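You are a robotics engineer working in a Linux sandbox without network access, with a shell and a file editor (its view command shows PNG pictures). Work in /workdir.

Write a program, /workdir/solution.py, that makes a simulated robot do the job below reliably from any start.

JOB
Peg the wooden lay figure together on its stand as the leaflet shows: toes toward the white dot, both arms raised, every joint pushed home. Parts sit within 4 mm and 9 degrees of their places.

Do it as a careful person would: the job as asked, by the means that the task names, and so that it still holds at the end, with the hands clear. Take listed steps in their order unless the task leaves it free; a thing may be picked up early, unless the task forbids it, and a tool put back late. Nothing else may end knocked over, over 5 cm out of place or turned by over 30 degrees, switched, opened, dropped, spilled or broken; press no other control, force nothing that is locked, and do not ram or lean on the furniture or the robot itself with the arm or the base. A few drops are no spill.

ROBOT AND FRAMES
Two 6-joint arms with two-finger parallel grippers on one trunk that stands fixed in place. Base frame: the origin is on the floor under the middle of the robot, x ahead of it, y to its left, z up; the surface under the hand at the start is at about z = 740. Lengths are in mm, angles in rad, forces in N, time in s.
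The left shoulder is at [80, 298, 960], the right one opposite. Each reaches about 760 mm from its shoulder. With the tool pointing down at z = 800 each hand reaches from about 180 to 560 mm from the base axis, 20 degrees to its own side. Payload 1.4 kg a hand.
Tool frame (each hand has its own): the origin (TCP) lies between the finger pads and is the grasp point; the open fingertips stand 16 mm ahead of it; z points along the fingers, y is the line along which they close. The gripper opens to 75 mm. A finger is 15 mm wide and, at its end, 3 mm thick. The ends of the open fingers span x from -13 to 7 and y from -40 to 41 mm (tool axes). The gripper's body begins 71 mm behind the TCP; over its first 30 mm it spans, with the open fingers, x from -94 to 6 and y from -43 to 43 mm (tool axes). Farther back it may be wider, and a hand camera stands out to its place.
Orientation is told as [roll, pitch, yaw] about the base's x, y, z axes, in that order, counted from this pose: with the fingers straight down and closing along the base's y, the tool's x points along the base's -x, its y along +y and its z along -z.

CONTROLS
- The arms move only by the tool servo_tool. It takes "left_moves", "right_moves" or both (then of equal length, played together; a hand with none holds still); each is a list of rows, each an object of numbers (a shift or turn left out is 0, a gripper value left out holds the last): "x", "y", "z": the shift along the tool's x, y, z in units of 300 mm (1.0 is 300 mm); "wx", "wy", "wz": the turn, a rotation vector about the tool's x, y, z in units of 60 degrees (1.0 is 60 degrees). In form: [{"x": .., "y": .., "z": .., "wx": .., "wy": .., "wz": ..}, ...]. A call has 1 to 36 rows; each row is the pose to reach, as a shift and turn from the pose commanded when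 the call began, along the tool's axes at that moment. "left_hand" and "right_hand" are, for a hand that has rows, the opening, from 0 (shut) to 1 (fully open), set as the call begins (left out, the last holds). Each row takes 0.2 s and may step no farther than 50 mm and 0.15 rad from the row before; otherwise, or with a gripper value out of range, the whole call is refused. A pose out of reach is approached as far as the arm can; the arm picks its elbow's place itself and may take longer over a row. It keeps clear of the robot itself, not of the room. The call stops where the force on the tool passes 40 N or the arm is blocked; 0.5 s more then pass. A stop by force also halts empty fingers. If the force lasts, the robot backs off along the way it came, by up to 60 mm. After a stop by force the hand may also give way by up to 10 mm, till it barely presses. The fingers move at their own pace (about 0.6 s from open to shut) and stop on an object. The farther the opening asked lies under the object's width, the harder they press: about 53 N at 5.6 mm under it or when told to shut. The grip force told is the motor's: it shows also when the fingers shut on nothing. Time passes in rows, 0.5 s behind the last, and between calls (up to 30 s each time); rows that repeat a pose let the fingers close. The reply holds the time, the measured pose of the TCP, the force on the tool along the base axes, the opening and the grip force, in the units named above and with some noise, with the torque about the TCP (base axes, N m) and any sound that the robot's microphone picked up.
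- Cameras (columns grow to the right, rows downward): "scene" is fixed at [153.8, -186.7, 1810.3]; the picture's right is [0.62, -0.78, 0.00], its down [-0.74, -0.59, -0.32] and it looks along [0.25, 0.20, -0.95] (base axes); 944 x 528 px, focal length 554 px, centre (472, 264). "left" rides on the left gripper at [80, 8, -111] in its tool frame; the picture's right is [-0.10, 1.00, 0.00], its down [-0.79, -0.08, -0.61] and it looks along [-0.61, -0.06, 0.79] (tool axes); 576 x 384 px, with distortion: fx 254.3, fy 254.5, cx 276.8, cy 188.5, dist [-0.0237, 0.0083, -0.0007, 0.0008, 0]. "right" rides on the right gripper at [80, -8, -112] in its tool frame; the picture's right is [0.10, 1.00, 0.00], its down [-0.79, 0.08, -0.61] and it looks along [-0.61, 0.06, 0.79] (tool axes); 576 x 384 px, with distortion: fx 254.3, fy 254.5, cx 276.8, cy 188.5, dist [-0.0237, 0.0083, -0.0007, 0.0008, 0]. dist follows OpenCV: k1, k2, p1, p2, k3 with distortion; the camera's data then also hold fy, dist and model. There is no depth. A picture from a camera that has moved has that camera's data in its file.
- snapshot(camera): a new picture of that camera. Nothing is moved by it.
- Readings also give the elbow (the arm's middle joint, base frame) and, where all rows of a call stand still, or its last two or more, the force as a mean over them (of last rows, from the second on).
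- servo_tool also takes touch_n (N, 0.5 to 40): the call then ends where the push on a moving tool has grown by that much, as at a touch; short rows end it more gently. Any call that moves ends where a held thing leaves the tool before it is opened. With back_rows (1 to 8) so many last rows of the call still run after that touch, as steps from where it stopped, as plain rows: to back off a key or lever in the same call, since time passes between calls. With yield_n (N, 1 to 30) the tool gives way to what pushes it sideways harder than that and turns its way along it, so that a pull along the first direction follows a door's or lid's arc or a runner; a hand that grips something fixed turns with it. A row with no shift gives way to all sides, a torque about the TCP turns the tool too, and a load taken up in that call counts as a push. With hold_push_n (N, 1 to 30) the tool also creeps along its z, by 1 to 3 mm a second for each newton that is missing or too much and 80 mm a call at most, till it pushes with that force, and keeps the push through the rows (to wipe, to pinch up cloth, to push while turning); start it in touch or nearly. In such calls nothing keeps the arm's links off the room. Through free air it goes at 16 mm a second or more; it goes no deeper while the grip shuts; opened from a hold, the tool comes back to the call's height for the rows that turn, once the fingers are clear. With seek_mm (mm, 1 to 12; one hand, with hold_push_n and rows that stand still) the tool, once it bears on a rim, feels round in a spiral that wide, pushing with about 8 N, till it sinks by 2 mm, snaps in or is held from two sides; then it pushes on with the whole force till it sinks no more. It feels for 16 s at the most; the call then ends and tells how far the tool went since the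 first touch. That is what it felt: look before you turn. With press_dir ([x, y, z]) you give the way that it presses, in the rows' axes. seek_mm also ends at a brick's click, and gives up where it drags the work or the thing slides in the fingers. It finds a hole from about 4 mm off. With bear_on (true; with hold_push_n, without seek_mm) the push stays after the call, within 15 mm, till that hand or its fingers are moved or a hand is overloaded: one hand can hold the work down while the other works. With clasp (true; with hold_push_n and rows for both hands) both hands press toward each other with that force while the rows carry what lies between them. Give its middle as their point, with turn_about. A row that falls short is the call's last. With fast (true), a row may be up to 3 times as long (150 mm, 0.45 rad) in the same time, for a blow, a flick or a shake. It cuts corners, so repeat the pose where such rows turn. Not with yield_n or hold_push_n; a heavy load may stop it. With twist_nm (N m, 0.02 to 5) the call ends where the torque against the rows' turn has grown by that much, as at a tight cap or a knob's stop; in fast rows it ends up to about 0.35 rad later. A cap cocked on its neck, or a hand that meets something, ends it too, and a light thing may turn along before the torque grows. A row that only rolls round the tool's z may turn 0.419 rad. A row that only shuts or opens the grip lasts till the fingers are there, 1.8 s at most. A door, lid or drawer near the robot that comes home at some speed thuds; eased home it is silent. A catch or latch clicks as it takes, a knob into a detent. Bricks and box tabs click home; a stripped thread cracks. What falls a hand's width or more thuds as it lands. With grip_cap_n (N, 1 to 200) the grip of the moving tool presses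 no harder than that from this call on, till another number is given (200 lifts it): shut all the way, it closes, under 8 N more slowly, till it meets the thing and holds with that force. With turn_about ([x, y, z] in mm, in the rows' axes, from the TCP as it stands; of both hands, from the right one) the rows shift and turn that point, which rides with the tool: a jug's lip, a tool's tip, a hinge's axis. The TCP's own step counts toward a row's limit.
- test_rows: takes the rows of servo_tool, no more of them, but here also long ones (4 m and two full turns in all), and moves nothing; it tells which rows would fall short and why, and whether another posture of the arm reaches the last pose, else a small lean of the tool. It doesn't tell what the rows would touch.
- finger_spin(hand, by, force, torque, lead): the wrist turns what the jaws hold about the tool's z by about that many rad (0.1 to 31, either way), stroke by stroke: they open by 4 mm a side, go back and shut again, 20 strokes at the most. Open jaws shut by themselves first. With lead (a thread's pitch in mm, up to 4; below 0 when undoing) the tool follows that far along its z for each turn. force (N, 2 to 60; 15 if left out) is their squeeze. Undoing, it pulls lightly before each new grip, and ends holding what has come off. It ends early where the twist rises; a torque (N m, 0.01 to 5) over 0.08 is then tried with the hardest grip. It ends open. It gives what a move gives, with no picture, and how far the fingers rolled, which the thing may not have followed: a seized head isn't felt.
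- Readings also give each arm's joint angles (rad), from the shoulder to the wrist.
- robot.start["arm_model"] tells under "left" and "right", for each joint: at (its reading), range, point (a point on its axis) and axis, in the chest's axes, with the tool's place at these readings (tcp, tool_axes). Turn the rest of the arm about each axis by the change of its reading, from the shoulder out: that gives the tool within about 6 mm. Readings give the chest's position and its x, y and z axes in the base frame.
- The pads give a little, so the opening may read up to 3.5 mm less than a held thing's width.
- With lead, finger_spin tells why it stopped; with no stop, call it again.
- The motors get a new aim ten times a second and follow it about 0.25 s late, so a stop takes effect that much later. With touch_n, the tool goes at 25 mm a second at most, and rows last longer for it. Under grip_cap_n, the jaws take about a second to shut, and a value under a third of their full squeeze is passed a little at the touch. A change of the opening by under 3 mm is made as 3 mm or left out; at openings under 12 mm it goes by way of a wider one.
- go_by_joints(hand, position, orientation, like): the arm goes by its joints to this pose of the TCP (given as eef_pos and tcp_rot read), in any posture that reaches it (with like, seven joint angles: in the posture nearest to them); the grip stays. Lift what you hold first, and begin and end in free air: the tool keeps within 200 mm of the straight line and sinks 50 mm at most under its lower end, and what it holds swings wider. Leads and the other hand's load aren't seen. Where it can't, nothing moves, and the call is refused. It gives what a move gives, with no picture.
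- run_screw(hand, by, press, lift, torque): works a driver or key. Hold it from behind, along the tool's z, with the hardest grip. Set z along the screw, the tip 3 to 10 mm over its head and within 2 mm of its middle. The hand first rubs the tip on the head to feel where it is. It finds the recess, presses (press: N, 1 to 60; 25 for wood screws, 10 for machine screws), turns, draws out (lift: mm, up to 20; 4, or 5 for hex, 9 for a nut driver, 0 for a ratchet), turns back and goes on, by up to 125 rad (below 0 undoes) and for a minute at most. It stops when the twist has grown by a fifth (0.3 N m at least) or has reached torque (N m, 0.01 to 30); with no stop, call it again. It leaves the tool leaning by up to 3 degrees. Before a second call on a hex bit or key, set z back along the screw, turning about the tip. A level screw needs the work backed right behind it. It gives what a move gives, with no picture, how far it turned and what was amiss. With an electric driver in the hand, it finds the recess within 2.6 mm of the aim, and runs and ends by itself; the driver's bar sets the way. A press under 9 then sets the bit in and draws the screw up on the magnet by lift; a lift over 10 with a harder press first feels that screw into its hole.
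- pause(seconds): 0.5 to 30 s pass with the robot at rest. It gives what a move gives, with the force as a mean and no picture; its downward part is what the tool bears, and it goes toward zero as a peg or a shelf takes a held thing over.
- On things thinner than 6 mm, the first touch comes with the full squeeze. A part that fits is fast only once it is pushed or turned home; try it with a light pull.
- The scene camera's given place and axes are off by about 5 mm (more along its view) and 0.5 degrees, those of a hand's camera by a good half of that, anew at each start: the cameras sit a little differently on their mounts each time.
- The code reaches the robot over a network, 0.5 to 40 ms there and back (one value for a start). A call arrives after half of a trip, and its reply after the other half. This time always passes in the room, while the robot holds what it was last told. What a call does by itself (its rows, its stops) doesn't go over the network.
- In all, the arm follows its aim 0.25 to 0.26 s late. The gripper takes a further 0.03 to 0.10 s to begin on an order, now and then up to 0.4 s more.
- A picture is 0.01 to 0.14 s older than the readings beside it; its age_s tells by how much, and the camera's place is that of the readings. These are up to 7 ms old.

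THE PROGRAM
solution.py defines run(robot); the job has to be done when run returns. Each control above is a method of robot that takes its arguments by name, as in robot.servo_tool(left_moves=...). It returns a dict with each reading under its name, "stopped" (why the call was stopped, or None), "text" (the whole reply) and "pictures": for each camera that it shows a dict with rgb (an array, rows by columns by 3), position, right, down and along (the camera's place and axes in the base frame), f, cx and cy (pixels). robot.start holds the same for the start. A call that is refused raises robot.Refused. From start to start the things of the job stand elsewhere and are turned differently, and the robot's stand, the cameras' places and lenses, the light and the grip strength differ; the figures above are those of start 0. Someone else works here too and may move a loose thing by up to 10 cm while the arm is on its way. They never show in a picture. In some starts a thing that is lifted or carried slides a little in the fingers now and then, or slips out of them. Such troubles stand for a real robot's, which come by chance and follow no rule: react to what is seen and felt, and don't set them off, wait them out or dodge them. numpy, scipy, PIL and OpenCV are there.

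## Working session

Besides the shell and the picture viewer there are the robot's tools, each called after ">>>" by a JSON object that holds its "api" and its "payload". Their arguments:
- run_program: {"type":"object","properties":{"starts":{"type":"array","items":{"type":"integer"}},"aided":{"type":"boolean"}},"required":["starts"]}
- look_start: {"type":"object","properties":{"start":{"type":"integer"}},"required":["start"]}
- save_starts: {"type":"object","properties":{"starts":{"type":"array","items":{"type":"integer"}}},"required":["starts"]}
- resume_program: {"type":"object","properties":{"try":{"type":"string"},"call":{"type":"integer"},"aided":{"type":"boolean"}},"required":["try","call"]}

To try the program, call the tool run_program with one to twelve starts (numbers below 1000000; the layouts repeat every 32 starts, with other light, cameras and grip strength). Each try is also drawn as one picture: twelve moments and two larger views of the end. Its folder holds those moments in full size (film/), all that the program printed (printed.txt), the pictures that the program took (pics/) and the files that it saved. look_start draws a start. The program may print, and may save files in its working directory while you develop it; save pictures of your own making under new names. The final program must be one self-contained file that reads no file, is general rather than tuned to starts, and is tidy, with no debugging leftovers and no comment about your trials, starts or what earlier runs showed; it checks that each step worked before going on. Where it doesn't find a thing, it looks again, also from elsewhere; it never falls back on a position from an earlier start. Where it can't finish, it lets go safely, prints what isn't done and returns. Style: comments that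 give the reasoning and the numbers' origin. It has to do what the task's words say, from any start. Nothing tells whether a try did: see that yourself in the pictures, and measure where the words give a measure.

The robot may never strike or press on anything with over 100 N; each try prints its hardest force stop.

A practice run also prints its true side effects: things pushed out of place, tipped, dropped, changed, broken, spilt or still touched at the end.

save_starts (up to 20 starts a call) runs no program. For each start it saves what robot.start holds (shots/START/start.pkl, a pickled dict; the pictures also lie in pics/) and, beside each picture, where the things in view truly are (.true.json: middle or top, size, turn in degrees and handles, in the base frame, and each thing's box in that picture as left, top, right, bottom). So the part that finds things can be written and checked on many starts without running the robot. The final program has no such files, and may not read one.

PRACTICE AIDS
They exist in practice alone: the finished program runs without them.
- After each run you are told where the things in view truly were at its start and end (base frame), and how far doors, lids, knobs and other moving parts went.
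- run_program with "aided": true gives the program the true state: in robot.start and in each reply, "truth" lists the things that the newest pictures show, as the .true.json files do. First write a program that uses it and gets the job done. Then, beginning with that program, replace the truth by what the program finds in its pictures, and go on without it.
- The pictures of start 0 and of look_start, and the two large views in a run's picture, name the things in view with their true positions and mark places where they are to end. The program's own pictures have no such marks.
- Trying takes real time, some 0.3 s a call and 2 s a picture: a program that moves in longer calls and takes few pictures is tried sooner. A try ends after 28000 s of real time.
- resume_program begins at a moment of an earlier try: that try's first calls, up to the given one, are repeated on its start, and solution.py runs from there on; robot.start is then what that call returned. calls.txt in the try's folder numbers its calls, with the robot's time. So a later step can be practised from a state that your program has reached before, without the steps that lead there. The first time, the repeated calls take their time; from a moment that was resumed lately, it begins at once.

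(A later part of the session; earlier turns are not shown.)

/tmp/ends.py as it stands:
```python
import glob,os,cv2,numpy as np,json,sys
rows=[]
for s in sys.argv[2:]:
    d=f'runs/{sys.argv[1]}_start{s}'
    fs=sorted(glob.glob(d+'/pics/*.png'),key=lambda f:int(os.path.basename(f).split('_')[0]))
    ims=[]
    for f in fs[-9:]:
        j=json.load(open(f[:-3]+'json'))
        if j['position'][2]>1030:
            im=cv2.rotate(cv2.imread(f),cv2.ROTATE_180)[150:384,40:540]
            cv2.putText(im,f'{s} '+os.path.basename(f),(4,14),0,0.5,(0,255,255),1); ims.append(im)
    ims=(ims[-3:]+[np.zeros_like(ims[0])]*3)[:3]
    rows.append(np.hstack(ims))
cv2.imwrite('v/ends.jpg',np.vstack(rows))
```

View /workdir/v/ends.jpg

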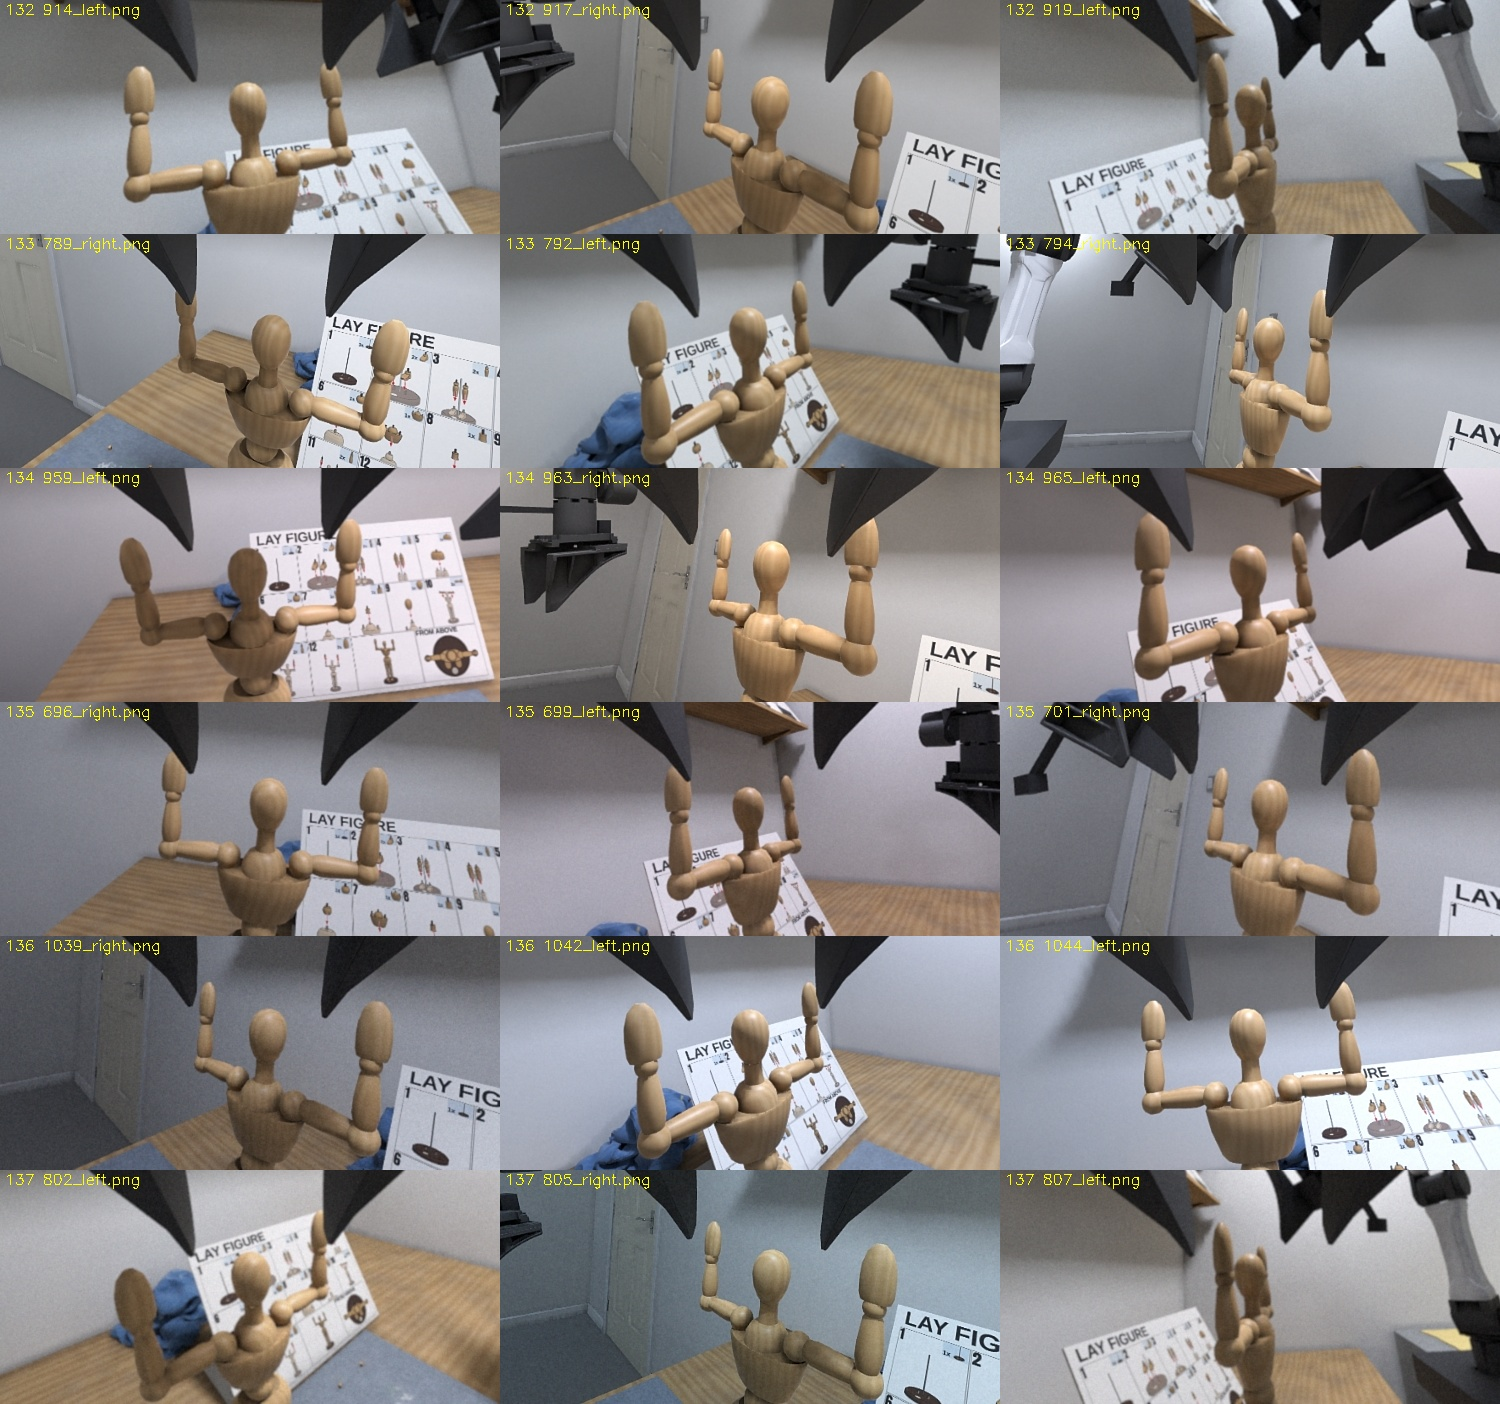

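```bash
cd /workdir; cat src/s*.py | cmp - solution.py && echo same; wc -l solution.py; ls -d */ | head -50; grep -n "open(\|truth\|np.save\|imwrite" solution.py | head
```

```text
same
2815 solution.py
__pycache__/
dev/
pics/
runs/
shots/
src/
start0/
v/
```

>>> {"api": "run_program", "payload": {"starts": [138,139,140,141]}}

```text
start 138: the program ran to its end; ended at 1037 s after 833 calls; force stops 0; side effects: none; picture: runs/040_start138/film.png
truly, at the start (base frame, mm): figure foot middle [575.0, 163.0, 767.0], turned 72.0 degrees; figure foot middle [454.0, -215.0, 767.0], turned 151.0 degrees; figure shin middle [501.0, 4.0, 788.0], turned 175.0 degrees; figure shin middle [386.0, -115.0, 788.0], turned 93.0 degrees; figure thigh middle [702.0, 189.0, 779.0], turned 151.0 degrees; figure thigh middle [689.0, -113.0, 779.0], turned -136.0 degrees; figure pelvis middle [318.0, -13.0, 769.0], turned 103.0 degrees; figure waist ball middle [359.0, -174.0, 768.0], turned -113.0 degrees; figure torso middle [620.0, 236.0, 786.0], turned 138.0 degrees; figure neck middle [535.0, 215.0, 765.0], turned 136.0 degrees; figure head middle [450.0, -285.0, 773.0], turned 81.0 degrees; figure arm middle [545.0, 112.0, 766.0], turned -172.0 degrees; figure arm middle [442.0, -368.0, 766.0], turned 163.0 degrees; figure forearm middle [360.0, 177.0, 779.0], turned 45.0 degrees; figure forearm middle [367.0, -438.0, 779.0], turned -25.0 degrees; figure hand middle [391.0, 252.0, 769.0], turned -25.0 degrees
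truly, at the end (base frame, mm): figure foot middle [544.0, -101.0, 787.0], turned -90.0 degrees; figure foot middle [544.0, -139.0, 787.0], turned -90.0 degrees; figure shin middle [558.0, -101.0, 829.0], turned 146.0 degrees; figure shin middle [558.0, -139.0, 829.0], turned -151.0 degrees; figure thigh middle [559.0, -101.0, 893.0], turned 109.0 degrees; figure thigh middle [558.0, -139.0, 893.0], turned -116.0 degrees; figure pelvis middle [558.0, -120.0, 944.0], turned 90.0 degrees; figure waist ball middle [558.0, -120.0, 973.0], turned -91.0 degrees; figure torso middle [558.0, -120.0, 1013.0], turned 89.0 degrees; figure neck middle [558.0, -120.0, 1050.0], turned 121.0 degrees; figure head middle [558.0, -120.0, 1075.0], turned 75.0 degrees; figure arm middle [559.0, -62.0, 1032.0], turned 90.0 degrees; figure arm middle [558.0, -179.0, 1032.0], turned -91.0 degrees; figure forearm middle [559.0, -34.0, 1062.0], turned 16.0 degrees; figure forearm middle [557.0, -206.0, 1062.0], turned 111.0 degrees; figure hand middle [558.0, -33.0, 1096.0], turned -93.0 degrees
Setback: the arm does not show in its place.
The figure is complete.

start 139: the program ran to its end; ended at 920 s after 711 calls; force stops 0; side effects: none; picture: runs/040_start139/film.png
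truly, at the start (base frame, mm): figure foot middle [372.0, 363.0, 767.0], turned -148.0 degrees; figure foot middle [457.0, -303.0, 767.0], turned 159.0 degrees; figure shin middle [382.0, 150.0, 788.0], turned -28.0 degrees; figure shin middle [618.0, -218.0, 788.0], turned 164.0 degrees; figure thigh middle [354.0, 83.0, 790.0], turned 129.0 degrees; figure thigh middle [374.0, -350.0, 790.0], turned 12.0 degrees; figure pelvis middle [428.0, 47.0, 775.0], turned 162.0 degrees; figure waist ball middle [362.0, -86.0, 768.0], turned -135.0 degrees; figure torso middle [700.0, 298.0, 775.0], turned 20.0 degrees; figure neck middle [544.0, 115.0, 765.0], turned 124.0 degrees; figure head middle [614.0, -388.0, 773.0], turned -151.0 degrees; figure arm middle [494.0, 201.0, 766.0], turned 17.0 degrees; figure arm middle [502.0, -223.0, 766.0], turned 2.0 degrees; figure forearm middle [359.0, 213.0, 779.0], turned -132.0 degrees; figure forearm middle [375.0, -158.0, 779.0], turned 142.0 degrees; figure hand middle [522.0, 325.0, 769.0], turned -40.0 degrees
truly, at the end (base frame, mm): figure foot middle [544.0, 0.0, 787.0], turned -90.0 degrees; figure foot middle [544.0, -39.0, 787.0], turned -90.0 degrees; figure shin middle [558.0, 0.0, 829.0], turned -53.0 degrees; figure shin middle [558.0, -38.0, 829.0], turned -159.0 degrees; figure thigh middle [558.0, 0.0, 893.0], turned 115.0 degrees; figure thigh middle [558.0, -38.0, 893.0], turned 147.0 degrees; figure pelvis middle [558.0, -19.0, 944.0], turned 90.0 degrees; figure waist ball middle [557.0, -19.0, 973.0], turned -90.0 degrees; figure torso middle [557.0, -19.0, 1013.0], turned -90.0 degrees; figure neck middle [557.0, -19.0, 1050.0], turned 113.0 degrees; figure head middle [557.0, -19.0, 1075.0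], turned -169.0 degrees; figure arm middle [557.0, 40.0, 1032.0], turned 90.0 degrees; figure arm middle [557.0, -77.0, 1032.0], turned -90.0 degrees; figure forearm middle [557.0, -105.0, 1062.0], turned -170.0 degrees; figure forearm middle [557.0, 67.0, 1062.0], turned 158.0 degrees; figure hand middle [557.0, 68.0, 1096.0], turned -88.0 degrees
The figure is complete.

start 140: the program ran to its end; ended at 843 s after 658 calls; force stops 0; side effects: none; picture: runs/040_start140/film.png
truly, at the start (base frame, mm): figure foot middle [551.0, 336.0, 767.0], turned 69.0 degrees; figure foot middle [336.0, -72.0, 767.0], turned 57.0 degrees; figure shin middle [516.0, 185.0, 788.0], turned 32.0 degrees; figure shin middle [475.0, -259.0, 788.0], turned -86.0 degrees; figure thigh middle [414.0, 323.0, 790.0], turned -124.0 degrees; figure thigh middle [358.0, -123.0, 790.0], turned 87.0 degrees; figure pelvis middle [392.0, 129.0, 775.0], turned -42.0 degrees; figure waist ball middle [400.0, -137.0, 768.0], turned -1.0 degrees; figure torso middle [646.0, 292.0, 775.0], turned -51.0 degrees; figure neck middle [549.0, 242.0, 765.0], turned -69.0 degrees; figure head middle [565.0, -73.0, 773.0], turned 47.0 degrees; figure arm middle [514.0, 408.0, 766.0], turned 155.0 degrees; figure arm middle [485.0, -200.0, 766.0], turned 13.0 degrees; figure forearm middle [648.0, 372.0, 768.0], turned 53.0 degrees; figure forearm middle [385.0, -183.0, 779.0], turned -169.0 degrees; figure hand middle [327.0, 440.0, 769.0], turned -126.0 degrees
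truly, at the end (base frame, mm): figure foot middle [494.0, 99.0, 787.0], turned -90.0 degrees; figure foot middle [494.0, 61.0, 787.0], turned -90.0 degrees; figure shin middle [508.0, 99.0, 829.0], turned 15.0 degrees; figure shin middle [508.0, 61.0, 829.0], turned -91.0 degrees; figure thigh middle [508.0, 99.0, 893.0], turned 105.0 degrees; figure thigh middle [508.0, 61.0, 893.0], turned -154.0 degrees; figure pelvis middle [508.0, 80.0, 944.0], turned -90.0 degrees; figure waist ball middle [508.0, 80.0, 973.0], turned 1.0 degrees; figure torso middle [508.0, 80.0, 1013.0], turned -89.0 degrees; figure neck middle [508.0, 81.0, 1050.0], turned -70.0 degrees; figure head middle [508.0, 81.0, 1075.0], turned 28.0 degrees; figure arm middle [507.0, 139.0, 1032.0], turned 91.0 degrees; figure arm middle [508.0, 22.0, 1032.0], turned -89.0 degrees; figure forearm middle [506.0, 166.0, 1062.0], turned 42.0 degrees; figure forearm middle [509.0, -5.0, 1062.0], turned 179.0 degrees; figure hand middle [506.0, 167.0, 1096.0], turned -93.0 degrees
The figure is complete.

start 141: the program ran to its end; ended at 1218 s after 755 calls; force stops 0; side effects: none; picture: runs/040_start141/film.png
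truly, at the start (base frame, mm): figure foot middle [576.0, 150.0, 767.0], turned -103.0 degrees; figure foot middle [503.0, -332.0, 767.0], turned -45.0 degrees; figure shin middle [530.0, 204.0, 788.0], turned 150.0 degrees; figure shin middle [557.0, -153.0, 788.0], turned -139.0 degrees; figure thigh middle [394.0, 272.0, 790.0], turned -142.0 degrees; figure thigh middle [511.0, -108.0, 790.0], turned -169.0 degrees; figure pelvis middle [298.0, -194.0, 775.0], turned 1.0 degrees; figure waist ball middle [436.0, -254.0, 768.0], turned -170.0 degrees; figure torso middle [316.0, 323.0, 786.0], turned 5.0 degrees; figure neck middle [451.0, 330.0, 765.0], turned -53.0 degrees; figure head middle [332.0, -140.0, 773.0], turned 27.0 degrees; figure arm middle [643.0, 300.0, 755.0], turned -36.0 degrees; figure arm middle [427.0, -99.0, 766.0], turned -131.0 degrees; figure forearm middle [642.0, 154.0, 768.0], turned 28.0 degrees; figure forearm middle [451.0, -299.0, 779.0], turned -87.0 degrees; figure hand middle [653.0, 236.0, 758.0], turned 33.0 degrees
truly, at the end (base frame, mm): figure foot middle [494.0, 49.0, 787.0], turned -90.0 degrees; figure foot middle [494.0, 11.0, 787.0], turned -90.0 degrees; figure shin middle [508.0, 50.0, 829.0], turned 25.0 degrees; figure shin middle [508.0, 11.0, 829.0], turned -125.0 degrees; figure thigh middle [508.0, 11.0, 893.0], turned -129.0 degrees; figure thigh middle [508.0, 50.0, 893.0], turned 162.0 degrees; figure pelvis middle [508.0, 30.0, 944.0], turned 90.0 degrees; figure waist ball middle [508.0, 30.0, 973.0], turned -180.0 degrees; figure torso middle [508.0, 30.0, 1013.0], turned 90.0 degrees; figure neck middle [508.0, 30.0, 1050.0], turned 103.0 degrees; figure head middle [508.0, 30.0, 1075.0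], turned 123.0 degrees; figure arm middle [509.0, 89.0, 1032.0], turned 90.0 degrees; figure arm middle [508.0, -28.0, 1032.0], turned -90.0 degrees; figure forearm middle [509.0, 116.0, 1062.0], turned 37.0 degrees; figure forearm middle [508.0, -56.0, 1062.0], turned -54.0 degrees; figure hand middle [509.0, 116.0, 1096.0], turned 87.0 degrees
Setback: the fingers closed to 0.0 mm on the foot, not to 6.
Setback: the neck has left the left hand.
The figure is complete.
```

```bash
cd /workdir; python3 /tmp/ends.py 040 138 139 140 141; ls -la v/ends.jpg; for s in 138 139 140 141; do echo "== $s"; cat runs/040_start$s/printed.txt | tail -8; done; cat src/s*.py | cmp - solution.py && echo same
```

```text
-rw-r--r-- 1 agent agent 374764 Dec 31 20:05 v/ends.jpg
== 138
Setback: the arm does not show in its place.
The figure is complete.
== 139
The figure is complete.
== 140
The figure is complete.
== 141
Setback: the fingers closed to 0.0 mm on the foot, not to 6.
Setback: the neck has left the left hand.
The figure is complete.
same
```

View /workdir/v/ends.jpg

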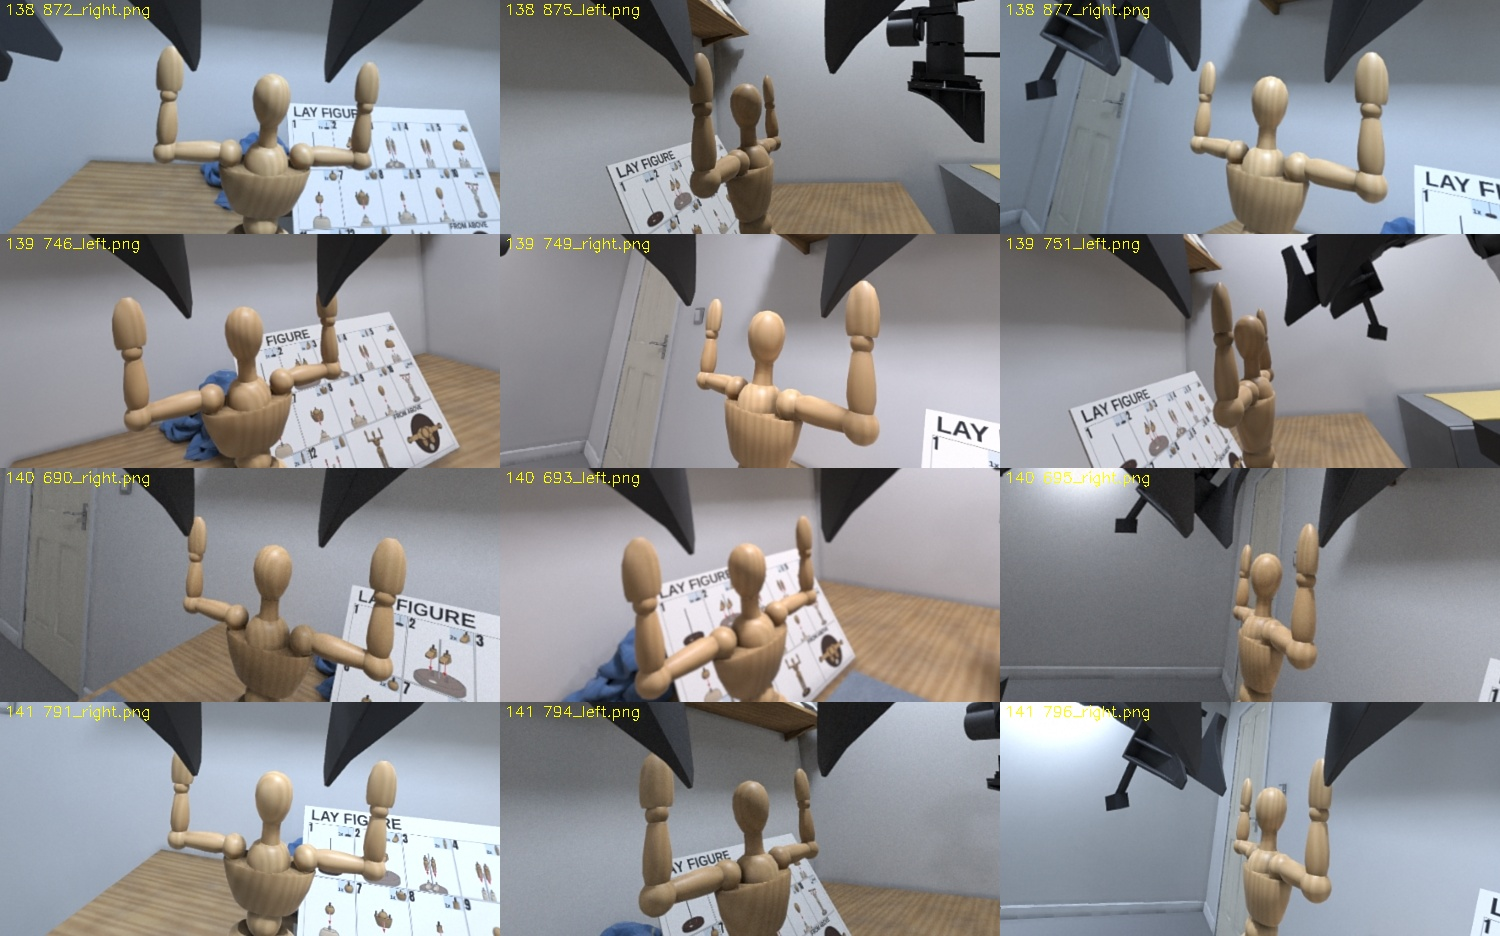

